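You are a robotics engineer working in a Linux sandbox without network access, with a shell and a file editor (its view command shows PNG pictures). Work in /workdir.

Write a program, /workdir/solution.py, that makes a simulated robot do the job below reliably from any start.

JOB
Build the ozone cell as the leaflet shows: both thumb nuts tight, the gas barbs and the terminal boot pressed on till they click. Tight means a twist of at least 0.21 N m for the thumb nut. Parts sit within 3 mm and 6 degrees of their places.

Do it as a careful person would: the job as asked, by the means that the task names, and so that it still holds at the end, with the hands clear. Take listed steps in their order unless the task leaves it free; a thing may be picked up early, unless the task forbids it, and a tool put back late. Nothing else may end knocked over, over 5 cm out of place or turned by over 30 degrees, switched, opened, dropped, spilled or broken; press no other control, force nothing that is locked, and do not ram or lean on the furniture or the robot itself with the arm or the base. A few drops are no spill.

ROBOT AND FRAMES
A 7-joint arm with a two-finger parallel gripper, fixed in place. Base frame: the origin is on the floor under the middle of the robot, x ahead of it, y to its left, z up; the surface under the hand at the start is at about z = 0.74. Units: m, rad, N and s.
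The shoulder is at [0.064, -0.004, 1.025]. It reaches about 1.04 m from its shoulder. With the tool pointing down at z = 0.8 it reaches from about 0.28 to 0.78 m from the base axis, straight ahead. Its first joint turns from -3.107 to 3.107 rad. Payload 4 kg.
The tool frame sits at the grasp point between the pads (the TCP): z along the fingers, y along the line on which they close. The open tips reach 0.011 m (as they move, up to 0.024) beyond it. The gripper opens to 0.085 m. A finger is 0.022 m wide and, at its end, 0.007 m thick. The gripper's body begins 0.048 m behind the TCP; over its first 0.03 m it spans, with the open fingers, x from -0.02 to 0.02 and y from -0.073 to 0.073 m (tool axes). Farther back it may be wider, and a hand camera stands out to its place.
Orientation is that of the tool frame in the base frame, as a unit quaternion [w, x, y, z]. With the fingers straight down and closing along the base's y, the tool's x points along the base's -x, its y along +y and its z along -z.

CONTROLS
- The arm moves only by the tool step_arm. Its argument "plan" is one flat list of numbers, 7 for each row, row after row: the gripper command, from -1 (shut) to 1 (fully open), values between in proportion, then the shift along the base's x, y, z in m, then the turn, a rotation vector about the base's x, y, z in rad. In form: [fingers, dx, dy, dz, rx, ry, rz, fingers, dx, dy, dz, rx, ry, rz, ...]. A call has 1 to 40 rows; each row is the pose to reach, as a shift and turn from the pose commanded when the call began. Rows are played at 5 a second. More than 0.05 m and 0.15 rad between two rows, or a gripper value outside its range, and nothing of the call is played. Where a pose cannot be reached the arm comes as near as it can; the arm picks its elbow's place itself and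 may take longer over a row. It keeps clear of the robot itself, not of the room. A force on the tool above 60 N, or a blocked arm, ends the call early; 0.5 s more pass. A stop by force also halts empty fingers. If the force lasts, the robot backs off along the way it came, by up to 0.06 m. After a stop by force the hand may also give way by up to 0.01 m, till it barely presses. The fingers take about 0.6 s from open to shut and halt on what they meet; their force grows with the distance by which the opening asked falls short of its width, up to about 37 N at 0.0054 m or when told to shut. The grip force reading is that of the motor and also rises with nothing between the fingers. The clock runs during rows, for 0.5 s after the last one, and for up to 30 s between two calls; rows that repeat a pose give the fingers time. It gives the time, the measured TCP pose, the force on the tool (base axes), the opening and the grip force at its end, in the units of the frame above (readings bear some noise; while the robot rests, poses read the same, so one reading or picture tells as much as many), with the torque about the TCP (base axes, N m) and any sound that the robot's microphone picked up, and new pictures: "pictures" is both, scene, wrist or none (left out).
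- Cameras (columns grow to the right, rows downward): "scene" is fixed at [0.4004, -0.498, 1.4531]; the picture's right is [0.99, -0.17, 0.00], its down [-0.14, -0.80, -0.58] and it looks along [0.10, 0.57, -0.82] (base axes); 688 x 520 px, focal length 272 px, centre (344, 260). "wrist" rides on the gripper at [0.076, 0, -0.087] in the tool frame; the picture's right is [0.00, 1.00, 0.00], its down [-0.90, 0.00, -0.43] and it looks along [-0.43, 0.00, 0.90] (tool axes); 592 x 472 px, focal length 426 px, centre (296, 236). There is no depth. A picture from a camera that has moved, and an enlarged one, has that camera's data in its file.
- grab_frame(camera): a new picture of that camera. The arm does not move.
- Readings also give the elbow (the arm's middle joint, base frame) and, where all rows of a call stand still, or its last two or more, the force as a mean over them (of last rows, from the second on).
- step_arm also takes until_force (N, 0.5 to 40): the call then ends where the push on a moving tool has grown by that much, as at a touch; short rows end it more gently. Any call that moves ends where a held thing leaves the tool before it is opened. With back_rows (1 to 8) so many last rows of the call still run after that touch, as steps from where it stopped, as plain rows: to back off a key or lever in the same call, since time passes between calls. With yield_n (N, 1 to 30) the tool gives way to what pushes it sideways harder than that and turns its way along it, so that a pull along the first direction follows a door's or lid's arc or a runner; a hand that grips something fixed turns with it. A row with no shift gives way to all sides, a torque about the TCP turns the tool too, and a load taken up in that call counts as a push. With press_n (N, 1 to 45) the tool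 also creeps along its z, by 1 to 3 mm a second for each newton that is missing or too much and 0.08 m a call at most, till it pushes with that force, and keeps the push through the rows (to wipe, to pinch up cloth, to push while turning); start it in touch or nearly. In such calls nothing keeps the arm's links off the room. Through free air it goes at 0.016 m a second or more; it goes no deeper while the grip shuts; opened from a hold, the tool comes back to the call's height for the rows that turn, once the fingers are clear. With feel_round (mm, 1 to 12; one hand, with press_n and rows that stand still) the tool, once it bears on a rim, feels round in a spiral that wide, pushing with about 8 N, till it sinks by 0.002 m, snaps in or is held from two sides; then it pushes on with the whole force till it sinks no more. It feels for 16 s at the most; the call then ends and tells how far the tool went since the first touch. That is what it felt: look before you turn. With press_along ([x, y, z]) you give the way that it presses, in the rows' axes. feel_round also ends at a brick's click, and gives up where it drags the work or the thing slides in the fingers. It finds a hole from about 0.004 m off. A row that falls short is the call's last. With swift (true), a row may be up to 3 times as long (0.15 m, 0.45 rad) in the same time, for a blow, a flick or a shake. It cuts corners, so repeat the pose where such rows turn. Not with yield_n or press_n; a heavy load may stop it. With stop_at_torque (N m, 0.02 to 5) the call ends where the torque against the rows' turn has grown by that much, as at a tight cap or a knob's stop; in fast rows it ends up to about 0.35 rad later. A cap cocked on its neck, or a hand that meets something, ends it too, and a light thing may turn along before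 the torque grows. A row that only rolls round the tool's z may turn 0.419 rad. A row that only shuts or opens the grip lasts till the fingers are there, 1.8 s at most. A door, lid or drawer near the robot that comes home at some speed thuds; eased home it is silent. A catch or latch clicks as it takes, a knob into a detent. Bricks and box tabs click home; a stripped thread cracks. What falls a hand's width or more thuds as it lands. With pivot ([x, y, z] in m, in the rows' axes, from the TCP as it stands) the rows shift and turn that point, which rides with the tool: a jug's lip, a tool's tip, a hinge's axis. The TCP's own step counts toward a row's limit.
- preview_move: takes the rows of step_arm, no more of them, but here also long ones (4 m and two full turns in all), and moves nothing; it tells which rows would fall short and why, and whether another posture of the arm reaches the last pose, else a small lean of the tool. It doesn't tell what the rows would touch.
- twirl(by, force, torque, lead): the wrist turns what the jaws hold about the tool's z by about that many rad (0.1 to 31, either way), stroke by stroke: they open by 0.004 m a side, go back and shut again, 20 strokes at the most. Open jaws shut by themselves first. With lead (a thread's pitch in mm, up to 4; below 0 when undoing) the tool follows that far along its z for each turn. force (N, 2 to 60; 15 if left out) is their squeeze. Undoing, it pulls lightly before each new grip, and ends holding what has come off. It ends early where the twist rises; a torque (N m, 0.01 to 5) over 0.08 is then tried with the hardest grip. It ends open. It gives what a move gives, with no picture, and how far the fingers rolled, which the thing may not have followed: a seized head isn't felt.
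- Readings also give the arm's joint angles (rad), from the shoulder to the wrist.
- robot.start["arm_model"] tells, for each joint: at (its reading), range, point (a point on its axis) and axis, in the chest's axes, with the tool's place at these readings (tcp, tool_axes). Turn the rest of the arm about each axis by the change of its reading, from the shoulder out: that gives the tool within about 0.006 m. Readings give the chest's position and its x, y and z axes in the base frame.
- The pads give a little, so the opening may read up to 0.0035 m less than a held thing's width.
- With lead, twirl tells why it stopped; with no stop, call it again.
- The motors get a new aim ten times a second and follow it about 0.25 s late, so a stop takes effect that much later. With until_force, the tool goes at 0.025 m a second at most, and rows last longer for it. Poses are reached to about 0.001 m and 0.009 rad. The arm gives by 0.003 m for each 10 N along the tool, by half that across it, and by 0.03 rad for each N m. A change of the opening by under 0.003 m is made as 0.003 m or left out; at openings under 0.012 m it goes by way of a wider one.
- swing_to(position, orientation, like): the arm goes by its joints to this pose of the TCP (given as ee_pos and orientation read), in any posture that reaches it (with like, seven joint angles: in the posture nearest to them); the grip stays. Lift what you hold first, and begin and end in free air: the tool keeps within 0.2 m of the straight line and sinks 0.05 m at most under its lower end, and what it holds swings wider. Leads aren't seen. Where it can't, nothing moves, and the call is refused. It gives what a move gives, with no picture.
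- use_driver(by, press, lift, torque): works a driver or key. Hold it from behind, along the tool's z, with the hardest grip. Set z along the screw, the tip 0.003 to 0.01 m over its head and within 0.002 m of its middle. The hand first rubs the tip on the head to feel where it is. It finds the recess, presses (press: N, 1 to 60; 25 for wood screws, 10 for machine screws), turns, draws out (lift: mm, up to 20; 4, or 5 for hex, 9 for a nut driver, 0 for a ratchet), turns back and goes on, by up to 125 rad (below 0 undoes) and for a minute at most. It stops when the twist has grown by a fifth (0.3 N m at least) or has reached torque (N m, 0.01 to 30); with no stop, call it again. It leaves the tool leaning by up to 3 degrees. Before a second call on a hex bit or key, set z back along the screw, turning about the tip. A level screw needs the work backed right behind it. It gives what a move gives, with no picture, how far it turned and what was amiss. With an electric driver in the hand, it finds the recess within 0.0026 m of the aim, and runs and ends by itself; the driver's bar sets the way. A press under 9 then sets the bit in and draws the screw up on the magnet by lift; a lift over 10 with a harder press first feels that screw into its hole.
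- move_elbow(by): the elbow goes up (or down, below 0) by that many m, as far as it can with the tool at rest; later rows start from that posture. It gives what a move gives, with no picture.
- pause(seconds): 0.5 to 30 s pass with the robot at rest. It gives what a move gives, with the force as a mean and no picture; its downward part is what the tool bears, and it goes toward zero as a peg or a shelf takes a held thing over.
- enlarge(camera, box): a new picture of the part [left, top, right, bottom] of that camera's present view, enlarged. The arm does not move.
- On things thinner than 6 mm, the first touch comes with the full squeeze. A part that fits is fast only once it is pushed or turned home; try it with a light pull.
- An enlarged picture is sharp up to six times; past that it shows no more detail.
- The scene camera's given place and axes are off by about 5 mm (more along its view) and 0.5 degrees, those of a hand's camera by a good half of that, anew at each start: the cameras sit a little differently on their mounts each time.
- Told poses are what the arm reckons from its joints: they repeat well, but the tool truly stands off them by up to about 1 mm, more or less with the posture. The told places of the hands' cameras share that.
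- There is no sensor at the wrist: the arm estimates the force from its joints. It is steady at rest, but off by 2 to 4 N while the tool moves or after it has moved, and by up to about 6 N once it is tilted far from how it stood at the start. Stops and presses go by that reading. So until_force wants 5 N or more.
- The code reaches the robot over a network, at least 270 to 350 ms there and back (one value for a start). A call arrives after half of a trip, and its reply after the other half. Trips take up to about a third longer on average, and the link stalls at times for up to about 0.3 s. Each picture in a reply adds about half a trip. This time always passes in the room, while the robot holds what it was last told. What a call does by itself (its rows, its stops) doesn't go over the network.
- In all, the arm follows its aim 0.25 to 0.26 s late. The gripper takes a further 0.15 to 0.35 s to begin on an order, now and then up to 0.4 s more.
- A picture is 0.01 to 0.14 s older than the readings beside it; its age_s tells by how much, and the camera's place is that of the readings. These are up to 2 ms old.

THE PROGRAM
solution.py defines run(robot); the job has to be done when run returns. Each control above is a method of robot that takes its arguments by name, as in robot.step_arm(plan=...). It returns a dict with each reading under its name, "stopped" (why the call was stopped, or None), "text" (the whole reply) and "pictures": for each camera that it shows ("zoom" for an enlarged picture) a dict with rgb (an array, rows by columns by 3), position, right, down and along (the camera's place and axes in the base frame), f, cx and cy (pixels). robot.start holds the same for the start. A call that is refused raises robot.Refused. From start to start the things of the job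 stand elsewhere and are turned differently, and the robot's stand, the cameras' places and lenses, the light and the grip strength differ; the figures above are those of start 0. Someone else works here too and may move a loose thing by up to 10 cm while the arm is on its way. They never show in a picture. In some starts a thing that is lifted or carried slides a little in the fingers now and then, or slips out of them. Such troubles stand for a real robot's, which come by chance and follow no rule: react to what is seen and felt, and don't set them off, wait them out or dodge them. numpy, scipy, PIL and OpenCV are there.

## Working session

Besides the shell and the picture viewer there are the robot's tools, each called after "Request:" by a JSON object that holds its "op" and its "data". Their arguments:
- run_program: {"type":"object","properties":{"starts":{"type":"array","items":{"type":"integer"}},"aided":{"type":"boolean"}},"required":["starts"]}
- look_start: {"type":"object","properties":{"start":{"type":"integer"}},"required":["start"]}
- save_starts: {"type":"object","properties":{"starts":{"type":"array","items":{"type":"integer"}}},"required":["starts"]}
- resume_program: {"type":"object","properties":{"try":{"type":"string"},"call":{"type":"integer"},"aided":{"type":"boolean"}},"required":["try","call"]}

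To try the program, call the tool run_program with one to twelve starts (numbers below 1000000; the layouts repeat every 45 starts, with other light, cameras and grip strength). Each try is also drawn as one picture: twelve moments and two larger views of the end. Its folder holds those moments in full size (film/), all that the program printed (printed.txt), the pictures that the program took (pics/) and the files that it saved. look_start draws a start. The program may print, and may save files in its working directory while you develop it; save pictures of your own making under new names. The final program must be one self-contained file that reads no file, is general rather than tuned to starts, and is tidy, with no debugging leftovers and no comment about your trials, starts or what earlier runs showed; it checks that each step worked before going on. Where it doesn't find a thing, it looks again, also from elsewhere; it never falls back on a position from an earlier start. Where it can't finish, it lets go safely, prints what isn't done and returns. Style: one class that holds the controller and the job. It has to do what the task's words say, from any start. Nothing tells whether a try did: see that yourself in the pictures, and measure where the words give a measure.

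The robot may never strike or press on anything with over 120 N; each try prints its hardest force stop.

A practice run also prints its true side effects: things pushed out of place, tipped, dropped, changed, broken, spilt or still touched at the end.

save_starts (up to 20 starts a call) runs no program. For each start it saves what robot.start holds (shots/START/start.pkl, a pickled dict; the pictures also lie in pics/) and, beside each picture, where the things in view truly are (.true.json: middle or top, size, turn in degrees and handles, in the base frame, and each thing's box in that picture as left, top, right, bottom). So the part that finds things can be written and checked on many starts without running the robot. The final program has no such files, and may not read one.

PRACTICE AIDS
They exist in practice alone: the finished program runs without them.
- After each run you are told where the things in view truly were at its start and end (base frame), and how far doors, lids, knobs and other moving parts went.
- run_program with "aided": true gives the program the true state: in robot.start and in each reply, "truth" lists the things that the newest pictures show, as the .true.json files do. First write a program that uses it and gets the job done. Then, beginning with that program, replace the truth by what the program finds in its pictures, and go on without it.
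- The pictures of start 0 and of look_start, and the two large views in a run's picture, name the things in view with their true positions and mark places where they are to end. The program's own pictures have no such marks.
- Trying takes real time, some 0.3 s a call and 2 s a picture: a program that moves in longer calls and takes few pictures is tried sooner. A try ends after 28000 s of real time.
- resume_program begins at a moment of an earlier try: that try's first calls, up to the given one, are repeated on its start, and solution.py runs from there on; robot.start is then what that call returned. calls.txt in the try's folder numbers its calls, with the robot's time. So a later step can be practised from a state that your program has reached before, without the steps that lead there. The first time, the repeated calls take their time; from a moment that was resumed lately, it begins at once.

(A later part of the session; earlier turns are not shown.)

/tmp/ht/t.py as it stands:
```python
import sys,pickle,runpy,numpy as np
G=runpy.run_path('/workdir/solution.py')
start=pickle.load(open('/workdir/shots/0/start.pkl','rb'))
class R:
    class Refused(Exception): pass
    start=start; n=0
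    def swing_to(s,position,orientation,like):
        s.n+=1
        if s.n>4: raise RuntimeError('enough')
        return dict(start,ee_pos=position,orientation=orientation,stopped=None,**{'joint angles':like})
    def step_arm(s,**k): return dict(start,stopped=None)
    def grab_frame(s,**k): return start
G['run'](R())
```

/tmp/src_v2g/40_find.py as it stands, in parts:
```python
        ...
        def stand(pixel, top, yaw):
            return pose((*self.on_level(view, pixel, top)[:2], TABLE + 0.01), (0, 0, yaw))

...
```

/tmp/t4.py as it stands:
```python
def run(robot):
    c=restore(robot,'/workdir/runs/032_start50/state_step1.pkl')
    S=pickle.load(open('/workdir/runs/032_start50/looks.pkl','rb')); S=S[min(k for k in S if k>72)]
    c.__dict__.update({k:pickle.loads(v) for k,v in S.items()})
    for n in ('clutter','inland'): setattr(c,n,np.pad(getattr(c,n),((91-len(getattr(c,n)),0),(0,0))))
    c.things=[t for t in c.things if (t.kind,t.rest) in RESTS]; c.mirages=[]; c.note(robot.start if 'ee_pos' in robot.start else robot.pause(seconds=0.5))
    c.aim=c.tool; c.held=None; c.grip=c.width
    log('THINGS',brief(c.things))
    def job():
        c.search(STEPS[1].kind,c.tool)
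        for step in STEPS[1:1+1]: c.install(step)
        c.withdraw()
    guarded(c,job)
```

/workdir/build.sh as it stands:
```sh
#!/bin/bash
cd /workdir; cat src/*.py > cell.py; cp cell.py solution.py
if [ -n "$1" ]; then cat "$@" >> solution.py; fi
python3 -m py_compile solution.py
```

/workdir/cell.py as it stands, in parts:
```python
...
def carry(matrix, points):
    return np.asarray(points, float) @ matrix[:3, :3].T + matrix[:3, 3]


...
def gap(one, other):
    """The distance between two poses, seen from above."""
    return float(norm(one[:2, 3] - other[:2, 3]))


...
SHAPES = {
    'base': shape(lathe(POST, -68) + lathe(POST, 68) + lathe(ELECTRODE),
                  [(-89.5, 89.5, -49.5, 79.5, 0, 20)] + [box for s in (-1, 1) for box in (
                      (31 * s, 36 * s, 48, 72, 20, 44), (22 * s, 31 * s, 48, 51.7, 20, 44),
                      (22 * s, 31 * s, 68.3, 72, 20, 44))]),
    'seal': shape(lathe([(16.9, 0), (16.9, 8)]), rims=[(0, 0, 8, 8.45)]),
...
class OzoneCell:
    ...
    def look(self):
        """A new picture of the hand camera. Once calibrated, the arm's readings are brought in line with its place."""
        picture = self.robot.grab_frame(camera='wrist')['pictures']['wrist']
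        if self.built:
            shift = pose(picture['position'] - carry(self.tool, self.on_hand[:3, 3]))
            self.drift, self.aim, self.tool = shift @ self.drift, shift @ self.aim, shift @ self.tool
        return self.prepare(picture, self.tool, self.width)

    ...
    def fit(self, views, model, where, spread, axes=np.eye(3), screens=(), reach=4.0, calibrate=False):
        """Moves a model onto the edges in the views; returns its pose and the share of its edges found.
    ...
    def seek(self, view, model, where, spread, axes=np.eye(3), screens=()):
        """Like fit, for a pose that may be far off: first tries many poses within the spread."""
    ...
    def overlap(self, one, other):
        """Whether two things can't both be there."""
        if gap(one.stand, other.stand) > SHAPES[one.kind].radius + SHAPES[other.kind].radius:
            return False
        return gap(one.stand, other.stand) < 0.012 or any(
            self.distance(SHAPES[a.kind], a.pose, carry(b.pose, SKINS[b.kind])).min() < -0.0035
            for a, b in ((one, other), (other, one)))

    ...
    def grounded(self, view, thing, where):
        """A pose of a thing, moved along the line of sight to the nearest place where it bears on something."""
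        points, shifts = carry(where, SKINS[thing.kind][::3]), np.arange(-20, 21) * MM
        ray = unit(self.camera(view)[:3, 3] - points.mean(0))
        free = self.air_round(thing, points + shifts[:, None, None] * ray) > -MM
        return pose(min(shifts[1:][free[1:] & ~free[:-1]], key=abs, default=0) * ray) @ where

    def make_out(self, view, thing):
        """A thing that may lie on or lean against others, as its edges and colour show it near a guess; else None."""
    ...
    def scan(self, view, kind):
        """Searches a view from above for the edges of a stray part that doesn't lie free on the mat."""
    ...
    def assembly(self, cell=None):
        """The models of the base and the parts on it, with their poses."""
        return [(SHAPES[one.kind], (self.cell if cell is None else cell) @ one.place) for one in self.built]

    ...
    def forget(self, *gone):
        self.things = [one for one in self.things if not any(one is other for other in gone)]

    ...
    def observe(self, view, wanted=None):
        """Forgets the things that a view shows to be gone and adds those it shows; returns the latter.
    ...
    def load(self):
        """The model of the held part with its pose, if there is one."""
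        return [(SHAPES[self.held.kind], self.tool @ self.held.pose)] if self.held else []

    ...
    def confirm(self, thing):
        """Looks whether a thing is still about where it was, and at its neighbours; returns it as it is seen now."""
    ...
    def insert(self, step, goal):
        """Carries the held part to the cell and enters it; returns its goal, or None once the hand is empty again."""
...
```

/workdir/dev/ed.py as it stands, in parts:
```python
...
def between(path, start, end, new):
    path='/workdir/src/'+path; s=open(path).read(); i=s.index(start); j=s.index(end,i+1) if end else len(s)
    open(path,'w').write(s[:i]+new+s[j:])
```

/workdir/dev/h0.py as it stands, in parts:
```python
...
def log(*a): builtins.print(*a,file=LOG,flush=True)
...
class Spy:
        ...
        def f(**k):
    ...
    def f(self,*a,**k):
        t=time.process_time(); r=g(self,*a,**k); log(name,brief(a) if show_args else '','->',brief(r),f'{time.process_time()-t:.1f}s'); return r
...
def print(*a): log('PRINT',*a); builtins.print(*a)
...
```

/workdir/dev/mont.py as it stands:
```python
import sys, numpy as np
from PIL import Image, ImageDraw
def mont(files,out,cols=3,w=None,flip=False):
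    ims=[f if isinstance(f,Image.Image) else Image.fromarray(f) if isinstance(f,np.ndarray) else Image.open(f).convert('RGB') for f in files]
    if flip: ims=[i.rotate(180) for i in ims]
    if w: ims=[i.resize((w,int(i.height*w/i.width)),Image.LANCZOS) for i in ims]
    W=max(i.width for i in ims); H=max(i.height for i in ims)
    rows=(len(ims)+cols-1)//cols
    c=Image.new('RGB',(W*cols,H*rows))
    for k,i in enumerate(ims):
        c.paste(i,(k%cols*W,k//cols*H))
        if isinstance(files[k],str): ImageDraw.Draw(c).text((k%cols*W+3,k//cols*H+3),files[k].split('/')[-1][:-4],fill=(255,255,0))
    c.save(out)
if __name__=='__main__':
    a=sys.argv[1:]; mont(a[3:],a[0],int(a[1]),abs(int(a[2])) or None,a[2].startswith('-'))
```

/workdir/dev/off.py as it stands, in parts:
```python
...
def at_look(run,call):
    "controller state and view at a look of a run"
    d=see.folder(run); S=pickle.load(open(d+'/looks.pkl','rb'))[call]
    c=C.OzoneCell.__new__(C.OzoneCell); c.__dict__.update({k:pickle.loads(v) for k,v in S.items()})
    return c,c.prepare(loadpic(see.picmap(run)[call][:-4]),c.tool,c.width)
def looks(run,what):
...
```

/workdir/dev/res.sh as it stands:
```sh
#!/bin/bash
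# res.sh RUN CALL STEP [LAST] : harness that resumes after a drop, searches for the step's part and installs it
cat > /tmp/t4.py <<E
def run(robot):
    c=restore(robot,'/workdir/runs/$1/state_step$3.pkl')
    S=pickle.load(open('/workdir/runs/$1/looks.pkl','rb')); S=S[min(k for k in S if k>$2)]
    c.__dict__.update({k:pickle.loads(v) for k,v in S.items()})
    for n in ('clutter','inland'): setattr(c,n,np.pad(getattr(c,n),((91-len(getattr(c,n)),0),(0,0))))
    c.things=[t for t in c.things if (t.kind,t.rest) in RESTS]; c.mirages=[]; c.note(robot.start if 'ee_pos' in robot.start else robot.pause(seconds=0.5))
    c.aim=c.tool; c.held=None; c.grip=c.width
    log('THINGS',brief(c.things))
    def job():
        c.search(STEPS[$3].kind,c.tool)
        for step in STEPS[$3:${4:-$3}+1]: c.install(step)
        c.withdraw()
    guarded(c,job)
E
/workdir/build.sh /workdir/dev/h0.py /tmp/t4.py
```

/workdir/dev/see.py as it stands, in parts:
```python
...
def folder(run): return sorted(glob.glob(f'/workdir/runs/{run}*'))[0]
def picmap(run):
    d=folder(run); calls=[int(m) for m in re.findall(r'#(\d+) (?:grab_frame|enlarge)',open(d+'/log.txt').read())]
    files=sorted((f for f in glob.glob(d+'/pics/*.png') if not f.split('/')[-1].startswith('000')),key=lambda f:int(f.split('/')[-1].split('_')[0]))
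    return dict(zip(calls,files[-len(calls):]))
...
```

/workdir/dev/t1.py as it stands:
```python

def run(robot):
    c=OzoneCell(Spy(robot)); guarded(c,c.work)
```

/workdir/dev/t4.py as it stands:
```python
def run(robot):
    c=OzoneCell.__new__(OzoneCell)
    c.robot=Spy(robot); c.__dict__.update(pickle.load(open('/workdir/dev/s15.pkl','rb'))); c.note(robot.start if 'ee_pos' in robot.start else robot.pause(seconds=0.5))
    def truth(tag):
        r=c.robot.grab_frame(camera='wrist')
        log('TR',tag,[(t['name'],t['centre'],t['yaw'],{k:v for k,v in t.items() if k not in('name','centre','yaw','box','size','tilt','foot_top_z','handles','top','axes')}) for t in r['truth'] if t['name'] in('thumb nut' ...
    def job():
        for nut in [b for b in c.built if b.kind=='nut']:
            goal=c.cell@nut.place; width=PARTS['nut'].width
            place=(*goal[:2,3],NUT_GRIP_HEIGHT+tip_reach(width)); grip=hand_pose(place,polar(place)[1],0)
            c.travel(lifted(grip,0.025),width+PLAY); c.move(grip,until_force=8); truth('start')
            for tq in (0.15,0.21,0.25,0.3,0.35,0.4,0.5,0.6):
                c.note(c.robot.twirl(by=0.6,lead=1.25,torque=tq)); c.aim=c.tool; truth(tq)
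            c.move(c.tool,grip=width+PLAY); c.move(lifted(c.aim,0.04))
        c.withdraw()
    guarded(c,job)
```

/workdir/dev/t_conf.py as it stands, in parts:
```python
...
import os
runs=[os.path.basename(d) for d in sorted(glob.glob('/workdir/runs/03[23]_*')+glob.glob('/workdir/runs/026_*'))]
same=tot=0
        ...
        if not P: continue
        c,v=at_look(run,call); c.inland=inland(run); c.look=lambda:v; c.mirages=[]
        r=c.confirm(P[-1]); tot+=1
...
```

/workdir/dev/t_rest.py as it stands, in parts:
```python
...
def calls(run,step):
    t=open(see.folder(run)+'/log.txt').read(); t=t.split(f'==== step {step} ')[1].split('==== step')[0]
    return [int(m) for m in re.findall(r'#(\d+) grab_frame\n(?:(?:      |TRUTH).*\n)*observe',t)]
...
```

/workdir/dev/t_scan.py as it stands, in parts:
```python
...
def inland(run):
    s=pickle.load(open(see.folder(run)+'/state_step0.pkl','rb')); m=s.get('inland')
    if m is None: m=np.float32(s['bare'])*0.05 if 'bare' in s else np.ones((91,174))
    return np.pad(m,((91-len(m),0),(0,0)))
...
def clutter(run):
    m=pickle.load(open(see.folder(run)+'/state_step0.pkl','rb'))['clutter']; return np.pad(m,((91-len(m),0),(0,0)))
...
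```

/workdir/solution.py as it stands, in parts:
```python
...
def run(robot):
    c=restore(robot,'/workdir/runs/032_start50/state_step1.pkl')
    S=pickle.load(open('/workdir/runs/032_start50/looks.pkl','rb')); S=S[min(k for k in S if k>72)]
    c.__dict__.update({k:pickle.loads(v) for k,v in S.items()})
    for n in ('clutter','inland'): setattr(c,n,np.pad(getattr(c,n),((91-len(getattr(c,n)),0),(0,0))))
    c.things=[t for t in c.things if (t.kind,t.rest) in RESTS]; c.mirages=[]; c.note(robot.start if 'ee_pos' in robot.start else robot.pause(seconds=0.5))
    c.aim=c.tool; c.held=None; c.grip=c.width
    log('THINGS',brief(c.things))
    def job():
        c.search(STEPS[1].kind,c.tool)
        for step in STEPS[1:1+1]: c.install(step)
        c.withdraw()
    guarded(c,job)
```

```bash
cd /workdir; grep -v "^   #\|^      " runs/034_start50/log.txt | cut -c1-220 | head -70; dev/res.sh 032_start60 288 9
```

```text
THINGS (spacer/u[463. 585.]s1.63 spacer/u[494. 489.]s1.63 disc/u[377. 469.]s1.62 disc/u[683. 621.]s1.58 barb/l[ 728. -257.]s1.67 block/u[ 639. -169.]s1.67 fan/u[ 425. -302.]s1.69 head/u[ 606. -376.]s1.81 disc/u[753. 414.
observe  -> (nut/u[547. -87.]s1.70 nut/u[459. 147.]s1.69 disc/u[688. 234.]s1.67 spacer/u[451.  59.]s1.62 disc/u[524. 254.]s1.62 block/u[ 640. -169.]s1.44) 0.5s
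scan (view tube) -> (tube/l[580.   1.]s1.36 tube/l[580.   2.]s1.43 tube/l[580.   1.]s1.36) 2.5s
search (tube T[574.9  37.6 997.5]) -> None 3.1s
==== step 1 tube
== saved step1 at call 3
plan (tube/l[580.   2.]s1.43 tube) -> plan(inf) 0.4s
observe  -> (nut/u[547. -87.]s1.72 disc/u[688. 234.]s1.66 disc/u[524. 254.]s1.64 spacer/u[451.  59.]s1.59 block/u[ 639. -169.]s1.46 barb/l[ 727. -258.]s1.45) 0.4s
plan (tube/l[580.   2.]s1.43 tube) -> plan(inf) 0.4s
observe  -> (nut/u[547. -87.]s1.72 disc/u[688. 234.]s1.68 disc/u[524. 254.]s1.63 spacer/u[451.  59.]s1.60 block/u[ 639. -169.]s1.46 tube/l[514. -12.]s1.45 barb/l[ 727. -259.]s1.39) 0.5s
search (tube T[580.4   1.8 759.9]) -> None 0.6s
rake (tube/l[580.   2.]s1.43) -> True 2.2s
plan (tube/l[514. -12.]s1.45 tube) -> plan(9.97 rest=lying lean=10) 0.3s
observe  -> (nut/u[547. -88.]s1.63) 1.2s
confirm (tube/l[514. -12.]s1.45) -> None 1.4s
observe  -> (nut/u[547. -87.]s1.72 boot/l[ 500. -193.]s1.68 barb/l[ 726. -257.]s1.66 disc/u[688. 234.]s1.65 spacer/u[451.  59.]s1.64 disc/u[524. 254.]s1.63 block/u[ 643. -169.]s1.58 barb/l[ 426. -149.]s1.46 tube/l[509. -
search (tube T[514.  -12.3 740. ]) -> None 0.7s
plan (tube/l[509. -12.]s1.42 tube) -> plan(6.49 rest=upright lean=10) 0.3s
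observe  -> (spacer/u[451.  58.]s1.76 nut/u[547. -88.]s1.65) 1.0s
confirm (tube/l[509. -12.]s1.42) -> None 1.3s
observe  -> (nut/u[547. -87.]s1.72 boot/l[ 500. -193.]s1.68 disc/u[688. 234.]s1.65 barb/l[ 726. -257.]s1.65 disc/u[524. 254.]s1.64 spacer/u[451.  59.]s1.63 block/u[ 643. -169.]s1.62 nut/u[459. 147.]s1.54 tube/l[510. -12.
search (tube T[509.  -12.4 740. ]) -> None 0.7s
plan (tube/l[510. -12.]s1.42 tube) -> plan(3.68 rest=upright lean=10) 0.1s
observe  -> (spacer/u[450.  58.]s1.80 nut/u[546. -87.]s1.65) 1.0s
confirm (tube/l[510. -12.]s1.42) -> None 1.2s
observe  -> (nut/u[547. -87.]s1.70 disc/u[688. 234.]s1.66 disc/u[524. 254.]s1.62 boot/l[ 500. -193.]s1.62 spacer/u[451.  59.]s1.62 block/u[ 643. -170.]s1.60 nut/u[459. 147.]s1.54 barb/l[ 727. -258.]s1.45 tube/l[510. -13.
search (tube T[509.5 -12.5 740. ]) -> None 0.6s
plan (tube/l[510. -13.]s1.41 tube) -> plan(3.70 rest=upright lean=10) 0.1s
observe  -> (spacer/u[450.  58.]s1.81 nut/u[546. -87.]s1.64) 1.0s
confirm (tube/l[510. -13.]s1.41) -> None 1.4s
observe  -> (nut/u[547. -87.]s1.72 boot/l[ 500. -193.]s1.72 disc/u[688. 234.]s1.65 barb/l[ 726. -257.]s1.64 disc/u[524. 254.]s1.64 spacer/u[451.  59.]s1.62 block/u[ 643. -170.]s1.60 nut/u[459. 147.]s1.53 barb/l[ 426. -15
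scan (view tube) -> (tube/l[523. -13.]s0.94) 2.4s
observe  -> (disc/u[688. 234.]s1.67 nut/u[459. 147.]s1.66 spacer/u[511. 350.]s1.64 nut/u[547. -86.]s1.61 spacer/u[451.  59.]s1.59) 0.4s
scan (view tube) -> (tube/l[525. -11.]s1.04 tube/l[595. 116.]s1.24) 2.1s
observe  -> (seal/u[376. 335.]s1.80 nut/u[459. 147.]s1.75 spacer/u[511. 350.]s1.72 nut/u[546. -86.]s1.71 spacer/u[451.  59.]s1.71 disc/u[524. 255.]s1.66 barb/l[ 426. -147.]s1.56 boot/l[ 500. -193.]s1.56) 0.4s
scan (view tube) -> (tube/l[525. -10.]s1.07) 2.8s
observe  -> (nut/u[546. -86.]s1.71 disc/u[688. 234.]s1.70 spacer/u[451.  59.]s1.68 nut/u[458. 148.]s1.68 disc/u[524. 255.]s1.67 seal/u[376. 336.]s1.66 spacer/u[511. 350.]s1.62) 0.6s
scan (view tube) -> (tube/l[523.  -7.]s0.91 tube/l[520.  -8.]s0.73 tube/l[525. -11.]s0.95) 2.5s
observe  -> (head/u[ 604. -375.]s1.78 nut/u[547. -88.]s1.65 boot/l[ 501. -193.]s1.60 block/u[ 641. -170.]s1.44 barb/l[ 727. -258.]s1.44 barb/l[ 426. -148.]s1.36) 0.6s
scan (view tube) -> (tube/l[522. -11.]s0.88 tube/l[526. -11.]s0.95) 2.8s
observe  -> (nut/u[547. -87.]s1.66 spacer/u[451.  59.]s1.64 block/u[ 644. -169.]s1.58 disc/u[688. 234.]s1.57 barb/l[ 728. -259.]s1.38) 0.6s
scan (view tube) -> (tube/l[526. -11.]s0.99 tube/l[526. -11.]s0.99) 2.6s
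observe  -> (seal/u[373. 335.]s1.84 spacer/u[463. 584.]s1.73 disc/u[376. 468.]s1.72 spacer/u[492. 488.]s1.71 disc/u[751. 413.]s1.69 spacer/u[509. 349.]s1.67 disc/u[681. 620.]s1.64) 0.5s
scan (view tube) -> () 2.5s
observe  -> (seal/u[374. 336.]s1.85 disc/u[686. 235.]s1.73 disc/u[752. 414.]s1.73 spacer/u[509. 350.]s1.71 spacer/u[493. 489.]s1.70 disc/u[522. 255.]s1.69 spacer/u[463. 585.]s1.65 disc/u[376. 469.]s1.65 nut/u[457. 148.]s
scan (view tube) -> (tube/l[593. 120.]s1.30) 2.8s
search (tube T[509.7 -12.5 740. ]) -> None 25.1s
plan (tube/l[593. 120.]s1.40 tube) -> plan(11.63 rest=upright lean=5) 0.5s
observe  -> (disc/u[523. 254.]s1.75 spacer/u[450.  59.]s1.74 nut/u[546. -86.]s1.50) 0.8s
confirm (tube/l[593. 120.]s1.40) -> None 1.1s
observe  -> (disc/u[688. 234.]s1.68 spacer/u[511. 350.]s1.67 disc/u[523. 255.]s1.67 disc/u[754. 414.]s1.64 spacer/u[450.  59.]s1.63 nut/u[458. 148.]s1.59) 0.5s
scan (view tube) -> (tube/l[525. -10.]s0.96 tube/l[523.  -8.]s0.74 tube/l[525. -11.]s0.96) 2.5s
observe  -> (nut/u[459. 147.]s1.71 disc/u[688. 234.]s1.68 nut/u[547. -86.]s1.65 spacer/u[451.  59.]s1.60 spacer/u[511. 350.]s1.59) 0.4s
scan (view tube) -> (tube/l[525. -12.]s1.00 tube/l[596. 116.]s1.11) 2.2s
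observe  -> (seal/u[375. 335.]s1.82 disc/u[523. 254.]s1.75 nut/u[546. -86.]s1.74 spacer/u[494. 488.]s1.72 nut/u[458. 147.]s1.70 disc/u[687. 233.]s1.67 spacer/u[450.  58.]s1.63 spacer/u[510. 349.]s1.61 disc/u[377. 468.]s1
scan (view tube) -> (tube/l[532.  -9.]s1.15) 2.1s
observe  -> (seal/u[375. 335.]s1.75 nut/u[546. -86.]s1.71 disc/u[688. 234.]s1.69 spacer/u[450.  58.]s1.67 disc/u[523. 254.]s1.67 nut/u[458. 147.]s1.63 spacer/u[510. 350.]s1.63) 0.5s
scan (view tube) -> (tube/l[524.  -9.]s0.94 tube/l[520.  -8.]s0.79 tube/l[525. -10.]s0.94) 2.2s
observe  -> (nut/u[460. 147.]s1.69 nut/u[547. -86.]s1.68 disc/u[688. 234.]s1.67 spacer/u[451.  59.]s1.63 barb/l[ 727. -257.]s1.31) 0.6s
scan (view tube) -> (tube/l[526. -11.]s1.05) 2.3s
observe  -> (nut/u[548. -87.]s1.65 block/u[ 644. -169.]s1.59 disc/u[689. 234.]s1.58 spacer/u[452.  59.]s1.58 barb/l[ 727. -257.]s1.51) 0.5s
scan (view tube) -> (tube/l[526. -11.]s1.03 tube/l[526. -10.]s1.04) 2.5s
observe  -> (seal/u[373. 335.]s1.81 disc/u[376. 468.]s1.74 spacer/u[463. 584.]s1.71 disc/u[752. 413.]s1.67 spacer/u[492. 488.]s1.67 spacer/u[509. 349.]s1.64 disc/u[681. 620.]s1.62) 0.4s
scan (view tube) -> () 1.9s
observe  -> (seal/u[374. 335.]s1.88 disc/u[752. 414.]s1.73 spacer/u[509. 350.]s1.72 spacer/u[493. 488.]s1.71 disc/u[686. 234.]s1.71 disc/u[522. 254.]s1.67 nut/u[457. 148.]s1.67 disc/u[376. 468.]s1.66 spacer/u[463. 585.]s
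scan (view tube) -> () 2.2s
observe  -> (disc/u[687. 234.]s1.74 disc/u[524. 255.]s1.70 disc/u[753. 415.]s1.68 spacer/u[450.  59.]s1.65 spacer/u[510. 350.]s1.65 spacer/u[494. 489.]s1.63 disc/u[377. 469.]s1.63 nut/u[458. 148.]s1.61 disc/u[683. 621.]s
scan (view tube) -> (tube/l[523.  -9.]s0.85 tube/l[523. -10.]s0.85 tube/l[525. -10.]s0.96 tube/l[676.  42.]s1.31) 2.4s
observe  -> (head/u[ 604. -374.]s1.73 nut/u[547. -86.]s1.69 spacer/u[511. 351.]s1.68 disc/u[688. 235.]s1.68 spacer/u[451.  60.]s1.65 nut/u[460. 148.]s1.64 barb/l[ 727. -258.]s1.45 barb/l[ 427. -148.]s1.34) 0.9s
scan (view tube) -> (tube/l[526. -11.]s0.97 tube/l[527. -11.]s0.78) 2.3s
```

Request:
{"op": "resume_program", "data": {"try": "032_start60", "call": 288, "aided": false}}

```text
start 60: the program ran to its end; ended at 622 s after 28 calls; force stops 0; side effects: none; picture: runs/035_start60/film.png
truly, at the start (base frame, m): cell base middle [0.67, -0.065, 0.819], turned -72.0 degrees; tube seal middle [0.523, 0.31, 0.744], turned 43.0 degrees; tube seal middle [0.431, 0.038, 0.744], turned 38.0 degrees; ceramic tube middle [0.542, -0.129, 0.782], turned -170.0 degrees; cooling disc middle [0.753, 0.105, 0.745], turned 154.0 degrees; cell spacer middle [0.511, 0.233, 0.744], turned 173.0 degrees; cooling disc middle [0.645, 0.39, 0.745], turned 2.0 degrees; cell spacer middle [0.732, 0.19, 0.744], turned -25.0 degrees; cooling disc middle [0.597, 0.109, 0.745], turned -52.0 degrees; cell spacer middle [0.486, -0.093, 0.744], turned -77.0 degrees; cooling disc middle [0.811, 0.218, 0.745], turned 8.0 degrees; cell spacer middle [0.526, 0.013, 0.744], turned 150.0 degrees; cooling disc middle [0.504, 0.118, 0.745], turned 155.0 degrees; cell head middle [0.634, -0.566, 0.75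], turned 153.0 degrees; cell fan middle [0.419, -0.428, 0.77], turned -85.0 degrees; thumb nut middle [0.755, -0.23, 0.747], turned 11.0 degrees
truly, at the end (base frame, m): cell base middle [0.67, -0.065, 0.819], turned -72.0 degrees; tube seal middle [0.523, 0.31, 0.744], turned 43.0 degrees; ceramic tube middle [0.655, -0.07, 0.811], turned -147.0 degrees; cooling disc middle [0.655, -0.07, 0.809], turned 144.0 degrees; cell spacer middle [0.656, -0.07, 0.836], turned 172.0 degrees; cooling disc middle [0.645, 0.39, 0.745], turned 2.0 degrees; cooling disc middle [0.655, -0.069, 0.792], turned -57.0 degrees; cooling disc middle [0.656, -0.069, 0.827], turned -53.0 degrees; cooling disc middle [0.656, -0.07, 0.774], turned 148.0 degrees; cell head middle [0.634, -0.566, 0.75], turned 153.0 degrees; cell fan middle [0.419, -0.428, 0.77], turned -85.0 degrees; thumb nut middle [0.755, -0.23, 0.747], turned 11.0 degrees; gas barb middle [0.547, -0.246, 0.748], turned -8.0 degrees; thumb nut middle [0.622, -0.359, 0.747], turned -50.0 degrees; gas barb middle [0.494, -0.209, 0.748], turned 96.0 degrees; terminal boot middle [0.441, -0.219, 0.75], turned 134.0 degrees
```

```bash
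cd /workdir; grep -B3 "^confirm" runs/034_start50/log.txt | grep -E "grab_frame|confirm" | cut -c1-150; grep -E "^(confirm|take|rake|park|search|plan)" runs/034_start50/log.txt | tail -22 | cut -c1-150; cat dev/see.py
```

```text
confirm (tube/l[514. -12.]s1.45) -> None 1.4s
confirm (tube/l[509. -12.]s1.42) -> None 1.3s
confirm (tube/l[510. -12.]s1.42) -> None 1.2s
confirm (tube/l[510. -13.]s1.41) -> None 1.4s
confirm (tube/l[593. 120.]s1.40) -> None 1.1s
confirm (tube/l[527. -10.]s1.57) -> tube/l[525. -10.]s1.43 1.6s
confirm (tube/l[ 396. -423.]s0.00) -> tube/l[ 396. -421.]s1.76 0.8s
confirm (tube/u[ 396. -423.]s0.00) -> tube/u[ 397. -423.]s1.89 0.8s
   #120 grab_frame
confirm (tube/u[ 397. -423.]s1.89) -> tube/u[ 394. -426.]s1.89 0.5s
confirm (tube/l[593. 120.]s1.40) -> None 1.1s
search (tube T[592.5 120.2 785.3]) -> None 31.9s
plan (tube/l[527. -10.]s1.57 tube) -> plan(10.09 rest=lying lean=11) 0.6s
confirm (tube/l[527. -10.]s1.57) -> tube/l[525. -10.]s1.43 1.6s
plan (tube/l[525. -10.]s1.43 tube) -> plan(9.82 rest=lying lean=17) 0.6s
take (tube/l[525. -10.]s1.43 T[518.6 -14.2 776.9] 0.024) -> True 0.0s
plan (tube/l[ 396. -423.]s0.00 tube) -> plan(0.91 rest=upright lean=0) 0.1s
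park (lying tube) -> None 0.1s
plan (tube/l[ 396. -423.]s0.00 tube) -> plan(0.77 rest=upright lean=0) 0.1s
confirm (tube/l[ 396. -423.]s0.00) -> tube/l[ 396. -421.]s1.76 0.8s
plan (tube/l[ 396. -421.]s1.76 tube) -> plan(0.76 rest=upright lean=0) 0.1s
take (tube/l[ 396. -421.]s1.76 T[ 415.6 -445.6  765.1] 0.024) -> True 0.0s
plan (tube/u[ 396. -423.]s0.00 tube) -> plan(1.37 rest=None lean=10) 3.3s
park (upright tube) -> None 4.3s
plan (tube/u[ 396. -423.]s0.00 tube) -> plan(1.58 rest=None lean=10) 3.7s
confirm (tube/u[ 396. -423.]s0.00) -> tube/u[ 397. -423.]s1.89 0.8s
plan (tube/u[ 397. -423.]s1.89 tube) -> plan(1.35 rest=None lean=10) 3.4s
take (tube/u[ 397. -423.]s1.89 T[ 394.8 -421.3  827. ] 0.024) -> False 0.0s
plan (tube/u[ 397. -423.]s1.89 tube) -> plan(1.34 rest=None lean=10) 2.8s
confirm (tube/u[ 397. -423.]s1.89) -> tube/u[ 394. -426.]s1.89 0.5s
plan (tube/u[ 394. -426.]s1.89 tube) -> plan(1.34 rest=None lean=10) 3.6s
take (tube/u[ 394. -426.]s1.89 T[ 392.1 -424.2  827. ] 0.024) -> True 0.0s
"see.py run call... : montage of the pictures of these calls -> /tmp/a.png"
import sys,glob,re
sys.path.insert(0,'/workdir/dev')
from mont import mont
def folder(run): return sorted(glob.glob(f'/workdir/runs/{run}*'))[0]
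def picmap(run):
    d=folder(run); calls=[int(m) for m in re.findall(r'#(\d+) (?:grab_frame|enlarge)',open(d+'/log.txt').read())]
    files=sorted((f for f in glob.glob(d+'/pics/*.png') if not f.split('/')[-1].startswith('000')),key=lambda f:int(f.split('/')[-1].split('_')[0]))
    return dict(zip(calls,files[-len(calls):]))
if __name__=='__main__':
    m=picmap(sys.argv[1]); cs=[int(a) for a in sys.argv[2:]] or list(m)
    n=len(cs); cols=min(n,3) if n<=6 else 4 if n<=12 else 6
    mont([m[c] for c in cs],'/tmp/a.png',cols,min(592,1500//cols)); print(cs)
```

```bash
cd /workdir; python3 - <<'E'
import sys; sys.path.insert(0,'dev')
from off import *
L=looks('034_start50','confirm'); print(L)
import see; cs=[L[0][1]-2,L[0][1],L[1][1],L[5][1]]
m=see.picmap('034_start50'); print(sorted(m)[:12])
cs=[c for c in (min(m),max(k for k in m if k<L[0][1]),L[0][1],L[5][1])]
mont([m[c] for c in cs],'/tmp/a.png',2,592)
E
grep -A8 "take (tube/u\[ 397" runs/034_start50/log.txt | head -0; grep -B8 "take (tube/u\[ 397" runs/034_start50/log.txt | cut -c1-170
```

```text
[('tube', 16), ('tube', 22), ('tube', 28), ('tube', 34), ('tube', 54), ('tube', 80), ('tube', 93), ('tube', 111), ('tube', 120)]
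[3, 5, 13, 16, 19, 22, 25, 28, 31, 34, 37, 39]
plan (tube/u[ 397. -423.]s1.89 tube) -> plan(1.35 rest=None lean=10) 3.4s
   #112 step_arm 4r  t 488.4 [ 394.6 -421.5  853.4] F [-0.  1. -0.] w 0.0323 0.1   
   #113 step_arm 1r {'until_force': 8} t 490.3 [ 394.6 -421.8  826.8] F [-0.  1.  0.] w 0.0323 0.1   
   #114 step_arm 1r  t 491.7 [ 394.7 -421.7  826.9] F [-0.  1.  0.] w 0.0231 43.2   
   #115 step_arm 2r  t 493.0 [ 394.6 -421.7  826.9] F [-0.  1.  0.] w 0.0231 42.4   
   #116 step_arm 5r  t 494.4 [ 394.3 -421.7  897.3] F [ 1.  2. -2.] w 0.0 35.1 stopped in row 4: the held thing left the tool; the commanded pose is now the measured one 
   #117 step_arm 1r  t 496.1 [ 394.4 -421.7  897. ] F [ 0.  1. -1.] w 0.0319 0.1   
   #118 step_arm 1r  t 497.1 [ 394.2 -421.4  926.7] F [-0.  2.  0.] w 0.0319 0.0   
take (tube/u[ 397. -423.]s1.89 T[ 394.8 -421.3  827. ] 0.024) -> False 0.0s
```

View /tmp/a.png

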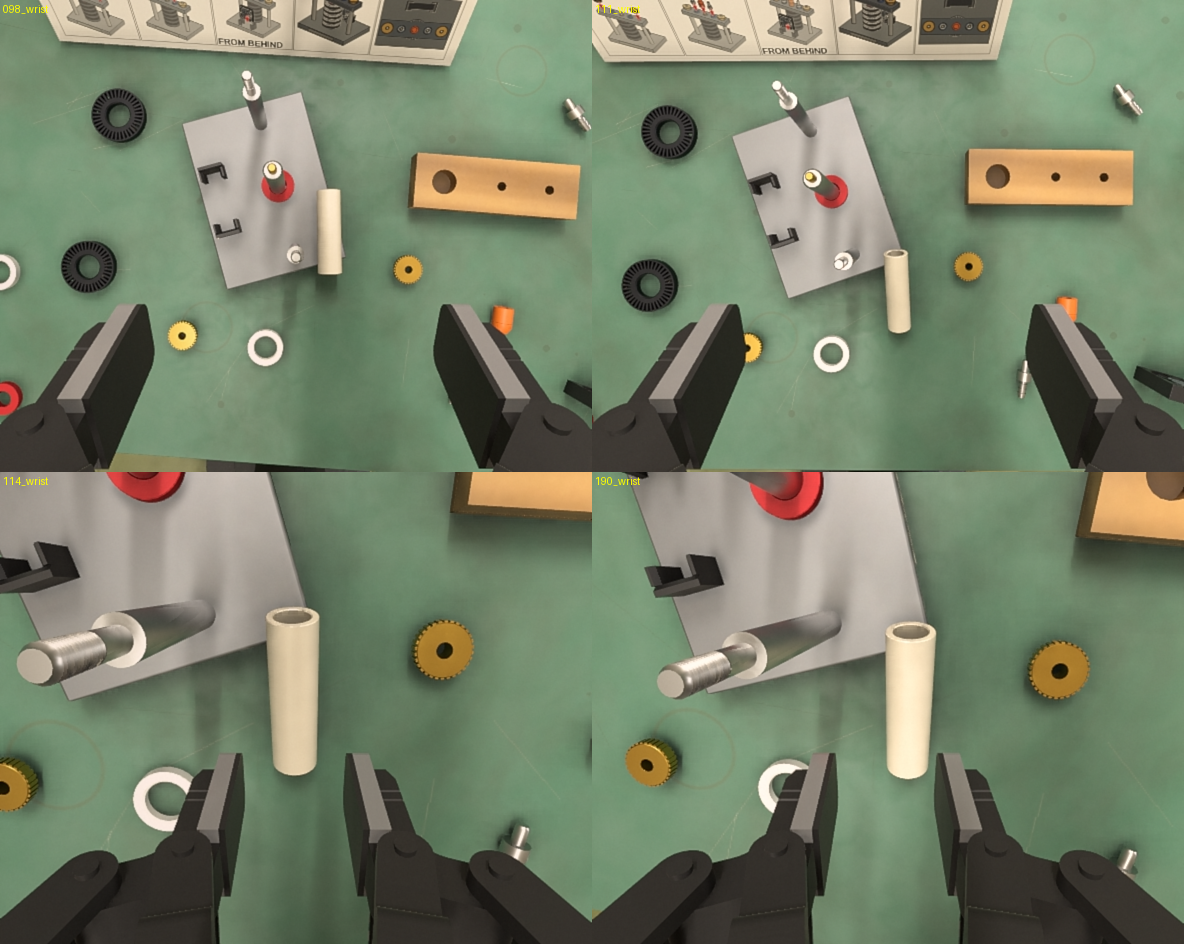

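```bash
cd /workdir; cat > /tmp/q.py <<'E'
import sys; sys.path.insert(0,'/workdir/dev')
from t_scan import *
run='034_start50'; S=pickle.load(open(see.folder(run)+'/looks.pkl','rb')); calls=sorted(S)
for call in (16,22,28,34):
    c,v=at_look(run,call); c.inland=inland('032_start50'); c.clutter=clutter('032_start50'); c.mirages=[]
    t=[t for t in pickle.loads(S[calls[calls.index(call)-1]]['things']) if t.kind=='tube']
    if not t:
        c0,v0=at_look(run,calls[calls.index(call)-1]); c0.inland=c.inland; t=[t for t in c0.observe(v0,'tube') if t.kind=='tube']
    t=t[0]; c.observe(v); scr=c.assembly(); out=[]
    for sp in ((0.003,0.003,0.005,0.2,0.2,0.12),(0.006,0.006,0.006,0.2,0.2,0.12),(0.008,0.008,0.008,0.25,0.25,0.12)):
        T,s=c.seek(v,SHAPES['tube'],t.pose,sp,screens=scr); s0=s
        for _ in range(2): T,s=c.fit([v],SHAPES['tube'],c.grounded(v,t,T),(0.001,0.001,0.001,0.1,0.1,0.12),screens=scr,reach=3)
        out.append(f'{s0:.2f}/{s:.2f} {(carry(T,SHAPES["tube"].middle)*1000).round()} t{np.degrees(np.arcsin(abs(T[2,2]))):.0f}')
    t0=time.time(); F=sorted(c.scan(v,'tube'),key=by_score)
    print(call,(t.stand[:3,3]*1000).round(),' | '.join(out),'scan',[(f.stand[:3,3]*1000).round() for f in F[-1:]],[round(f.score,2) for f in F],round(time.time()-t0))
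E
./build.sh; python3 /tmp/q.py
```

```text
16 [514. -12. 740.] 0.60/0.50 [522. -12. 766.] t10 | 0.59/0.49 [520. -13. 770.] t4 | 0.61/0.56 [524. -12. 765.] t13 scan [array([525., -11., 752.])] [1.42] 2
22 [509. -12. 740.] 0.52/0.46 [507. -13. 767.] t3 | 0.81/0.81 [522. -12. 763.] t17 | 0.74/0.47 [517. -13. 771.] t34 scan [array([525., -11., 752.])] [1.19, 1.2, 1.32] 2
28 [510. -12. 740.] 0.53/0.44 [508. -12. 766.] t3 | 0.76/0.76 [522. -12. 763.] t17 | 0.72/0.76 [522. -12. 763.] t17 scan [array([525., -13., 752.])] [1.28, 1.29] 2
34 [510. -13. 740.] 0.52/0.42 [509. -12. 766.] t1 | 0.71/0.76 [522. -12. 763.] t17 | 0.77/0.77 [522. -12. 763.] t17 scan [array([525., -11., 751.])] [1.28, 1.29] 2
```

```bash
cd /workdir; python3 - <<'E'
import sys; sys.path.insert(0,'dev')
from ed import *
between('70_plan.py',"    def confirm(self, thing):","        self.forget(*(one for one in self.things if self.overlap(one, thing)))",'''    def confirm(self, expected):
        """Looks whether a thing is still about where it was, and at its neighbours; returns it as it is seen now."""
        def best(sightings):
            return max((one for one in sightings if one and one.kind == expected.kind
                        and gap(one.stand, expected.stand) < 0.025), key=by_score, default=None)

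        self.forget(expected)
        view = self.look()
        thing = (best(self.observe(view)) or best([self.make_out(view, expected)])
                 or best(one for one in self.scan(view, expected.kind) if one.score > 1.25))
        if thing is None:
            self.mirages.append(expected.stand)
            return None
''')
E
./build.sh; sed -i "s/c.inland=inland(run); c.look/c.inland=inland(run); c.clutter=clutter(run); c.look/; s#'/workdir/runs/03\[23\]_\*'#'/workdir/runs/03[23]_*')+glob.glob('/workdir/runs/028_*'#" dev/t_conf.py; (python3 dev/t_conf.py 0/2 > /tmp/c0.txt 2>&1 & python3 dev/t_conf.py 1/2 > /tmp/c1.txt 2>&1; wait); cat /tmp/c0.txt /tmp/c1.txt
```

```text
028_start52 294 disc l old None new (array([589.22, 249.64, 739.99]), 0, np.float64(1.15))
028_start52 300 disc l old None new (array([589.39, 249.61, 739.99]), 0, np.float64(1.19))
21 of 23
028_start46 404 seal u old seal/u[ 377. -126.]s1.34 new (array([ 377.04, -126.49,  747.31]), 28, 1.27)
032_start59 267 disc u old disc/u[579. 215.]s1.48 new (array([579.16, 214.93, 752.21]), 26, 1.4)
37 of 39Traceback (most recent call last):
  File "<stdin>", line 3, in <module>
  File "/workdir/dev/ed.py", line 6, in between
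    path='/workdir/src/'+path; s=open(path).read(); i=s.index(start); j=s.index(end,i+1) if end else len(s)
                                                      ~~~~~~~^^^^^^^
ValueError: substring not found
```

```bash
cd /workdir; python3 - <<'E'
import sys; sys.path.insert(0,'dev')
from ed import *
between('80_job.py',"    def confirm(self, thing):","        self.forget(*(one for one in self.things if self.overlap(one, thing)))",'''    def confirm(self, expected):
        """Looks whether a thing is still about where it was, and at its neighbours; returns it as it is seen now."""
        def best(sightings):
            return max((one for one in sightings if one and one.kind == expected.kind
                        and gap(one.stand, expected.stand) < 0.025), key=by_score, default=None)

        self.forget(expected)
        view = self.look()
        thing = (best(self.observe(view)) or best([self.make_out(view, expected)])
                 or best(one for one in self.scan(view, expected.kind) if one.score > 1.25))
        if thing is None:
            self.mirages.append(expected.stand)
            return None
''')
E
./build.sh; (python3 dev/t_conf.py 0/2 > /tmp/c0.txt 2>&1 & python3 dev/t_conf.py 1/2 > /tmp/c1.txt 2>&1; wait); cat /tmp/c0.txt /tmp/c1.txt
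```

```text
028_start52 294 disc l old None new (array([589.22, 249.64, 739.99]), 0, np.float64(1.15))
028_start52 300 disc l old None new (array([589.39, 249.61, 739.99]), 0, np.float64(1.19))
21 of 23
028_start46 404 seal u old seal/u[ 377. -126.]s1.34 new (array([ 377.04, -126.49,  747.31]), 28, 1.27)
032_start59 267 disc u old disc/u[579. 215.]s1.48 new (array([579.16, 214.93, 752.21]), 26, 1.4)
37 of 39
```

```bash
cd /workdir; dev/res.sh 032_start61 393 12; cat > dev/lg.sh <<'X'
#!/bin/bash
# lg.sh RUN : the main events of a log
grep -E "^(====|confirm|take|rake|park|search|plan|recover|find_cell|enter|secure|PRINT|Trace|Runtime|DROP|tighten)" /workdir/runs/$1*/log.txt | cut -c1-${2:-130}
X
chmod +x dev/lg.sh; dev/lg.sh 035
```

```text
search (spacer T[609.4 -42.1 944.3]) -> None 2.3s
==== step 9 spacer
plan (spacer/u[581.  -4.]s1.41 spacer) -> plan(0.56 rest=None lean=47) 0.4s
confirm (spacer/u[581.  -4.]s1.41) -> spacer/u[581.  -4.]s1.41 0.9s
plan (spacer/u[581.  -4.]s1.41 spacer) -> plan(0.44 rest=None lean=46) 0.2s
take (spacer/u[581.  -4.]s1.41 T[564.   -0.9 770.2] 0.038) -> True 0.0s
enter (spacer T[656.1 -69.  831.8] ([0. 0.] [-0.  0.] [0. 0.] [-0.  0.] [-0. -0.] [0. 0.] [ 0. -0.])) -> T[656.1 -69.  831.8] 0.0s
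secure (spacer T[656.1 -69.  831.8]) -> T[ 0.  -0.6 92. ] 0.7s
```

Request:
{"op": "resume_program", "data": {"try": "032_start61", "call": 393, "aided": false}}

```text
start 61: the program ran to its end; ended at 855 s after 38 calls; force stops 0; side effects: none; picture: runs/036_start61/film.png
truly, at the start (base frame, m): cell base middle [0.614, 0.092, 0.819], turned -91.0 degrees; tube seal middle [0.73, 0.105, 0.744], turned -98.0 degrees; tube seal middle [0.651, -0.093, 0.744], turned 4.0 degrees; ceramic tube middle [0.43, -0.031, 0.782], turned -160.0 degrees; cooling disc middle [0.463, 0.447, 0.745], turned 3.0 degrees; cell spacer middle [0.548, 0.251, 0.744], turned 22.0 degrees; cooling disc middle [0.365, 0.135, 0.745], turned 157.0 degrees; cell spacer middle [0.462, 0.241, 0.744], turned -101.0 degrees; cooling disc middle [0.592, 0.349, 0.745], turned 48.0 degrees; cell spacer middle [0.685, 0.268, 0.744], turned 76.0 degrees; cooling disc middle [0.452, 0.106, 0.745], turned -82.0 degrees; cell spacer middle [0.527, -0.037, 0.744], turned -89.0 degrees; cooling disc middle [0.713, 0.466, 0.745], turned 50.0 degrees; cell head middle [0.523, -0.137, 0.75], turned 175.0 degrees; cell fan middle [0.364, -0.264, 0.77], turned -68.0 degrees; thumb nut middle [0.39, -0.08, 0.747], turned -77.0 degrees
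truly, at the end (base frame, m): cell base middle [0.614, 0.092, 0.819], turned -91.0 degrees; cooling disc middle [0.599, 0.093, 0.827], turned 135.0 degrees; cooling disc middle [0.599, 0.092, 0.792], turned 159.0 degrees; cooling disc middle [0.599, 0.093, 0.809], turned 39.0 degrees; cooling disc middle [0.599, 0.092, 0.774], turned -172.0 degrees; cooling disc middle [0.6, 0.093, 0.845], turned 64.0 degrees; cell head middle [0.599, 0.092, 0.872], turned -91.0 degrees; cell fan middle [0.364, -0.264, 0.77], turned -68.0 degrees; thumb nut middle [0.39, -0.08, 0.747], turned -77.0 degrees; gas barb middle [0.464, -0.251, 0.748], turned -62.0 degrees; thumb nut middle [0.836, -0.279, 0.747], turned -161.0 degrees; gas barb middle [0.582, -0.367, 0.748], turned 10.0 degrees; terminal boot middle [0.358, -0.331, 0.75], turned 149.0 degrees
```

```bash
cd /workdir; dev/lg.sh 036; dev/res.sh 032_start48 438 14
```

```text
search (head T[559.2 -46.1 901.7]) -> None 0.5s
==== step 12 head
search (head T[539.  -89.8 740.1]) -> None 0.6s
rake (head/l[539. -90.]s1.78) -> True 0.7s
plan (head/u[543. -66.]s1.79 head) -> plan(0.42 rest=None lean=0) 0.0s
confirm (head/u[543. -66.]s1.79) -> head/u[543. -66.]s1.77 0.7s
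plan (head/u[543. -66.]s1.77 head) -> plan(0.35 rest=None lean=0) 0.0s
take (head/u[543. -66.]s1.77 T[543.1 -65.8 764.7] 0.044) -> True 0.0s
enter (head T[598.6  91.5 861.1] ([0. 0.] [-0.  0.] [0. 0.] [-0.  0.] [-0. -0.] [0. 0.] [ 0. -0.])) -> T[598.6  91.5 861.1] 0.0s
secure (head T[598.6  91.5 861.1]) -> T[ -0.   0. 121.] 0.6s
```

Request:
{"op": "resume_program", "data": {"try": "032_start48", "call": 438, "aided": false}}

```text
start 48: the program ran to its end; ended at 1254 s after 39 calls; force stops 0; side effects: none; picture: runs/037_start48/film.png
truly, at the start (base frame, m): cell base middle [0.647, 0.175, 0.819], turned 96.0 degrees; tube seal middle [0.372, -0.039, 0.744], turned 41.0 degrees; tube seal middle [0.595, 0.023, 0.744], turned 33.0 degrees; ceramic tube middle [0.713, -0.084, 0.782], turned -25.0 degrees; cooling disc middle [0.364, 0.438, 0.745], turned -2.0 degrees; cell spacer middle [0.433, -0.026, 0.744], turned 176.0 degrees; cooling disc middle [0.516, 0.065, 0.745], turned 48.0 degrees; cell spacer middle [0.577, -0.075, 0.744], turned 92.0 degrees; cooling disc middle [0.598, 0.365, 0.745], turned -37.0 degrees; cell spacer middle [0.429, 0.291, 0.744], turned 30.0 degrees; cooling disc middle [0.486, 0.478, 0.745], turned -139.0 degrees; cell spacer middle [0.5, 0.183, 0.744], turned -24.0 degrees; cooling disc middle [0.61, 0.525, 0.745], turned 98.0 degrees; cell head middle [0.528, -0.202, 0.75], turned -68.0 degrees; cell fan middle [0.583, -0.364, 0.77], turned -114.0 degrees; thumb nut middle [0.424, 0.162, 0.747], turned -32.0 degrees
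truly, at the end (base frame, m): cell base middle [0.648, 0.175, 0.819], turned 96.0 degrees; cooling disc middle [0.663, 0.176, 0.809], turned -3.0 degrees; cooling disc middle [0.662, 0.176, 0.774], turned 44.0 degrees; cooling disc middle [0.663, 0.177, 0.792], turned -35.0 degrees; cooling disc middle [0.662, 0.176, 0.827], turned -149.0 degrees; cooling disc middle [0.662, 0.176, 0.845], turned 104.0 degrees; cell head middle [0.663, 0.176, 0.872], turned 96.0 degrees; cell fan middle [0.583, -0.364, 0.77], turned -114.0 degrees; thumb nut middle [0.67, 0.109, 0.884], turned -88.0 degrees; gas barb middle [0.642, -0.046, 0.748], turned 144.0 degrees; thumb nut middle [0.655, 0.245, 0.884], turned 89.0 degrees; gas barb middle [0.646, -0.376, 0.748], turned 66.0 degrees; terminal boot middle [0.446, 0.101, 0.75], turned -2.0 degrees
```

```bash
cd /workdir; dev/lg.sh 037; rm -rf /tmp/src_v2h; cp -r src /tmp/src_v2h; ./build.sh dev/h0.py dev/t1.py; cd /tmp/ht && python3 t.py
```

```text
search (nut T[640.2 199.7 958.8]) -> None 2.3s
==== step 14 nut
plan (nut/u[651. 157.]s1.41 nut) -> plan(0.26 rest=None lean=0) 0.2s
confirm (nut/u[651. 157.]s1.41) -> nut/u[651. 156.]s1.33 0.8s
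plan (nut/u[651. 156.]s1.33 nut) -> plan(0.15 rest=None lean=0) 0.1s
take (nut/u[651. 156.]s1.33 T[651.  156.1 907.1] 0.029) -> True 0.0s
enter (nut T[653.7 243.9 877. ] ([0. 0.] [-0.  0.] [0. 0.] [-0.  0.] [-0. -0.] [0. 0.] [ 0. -0.])) -> T[653.7 243.9 877. ] 0.0s
tighten (T[653.8 243.2 877.2]) -> True 0.5s
secure (nut T[653.7 243.9 877. ]) -> T[ 68.   0. 137.] 2.2s
The cell is not finished, as enough. Not done: seal, tube, disc, spacer, disc, spacer, disc, spacer, disc, spacer, disc, seal, head, nut, nut, boot, barb, barb, fan.
The hand could not withdraw, as enough.
```

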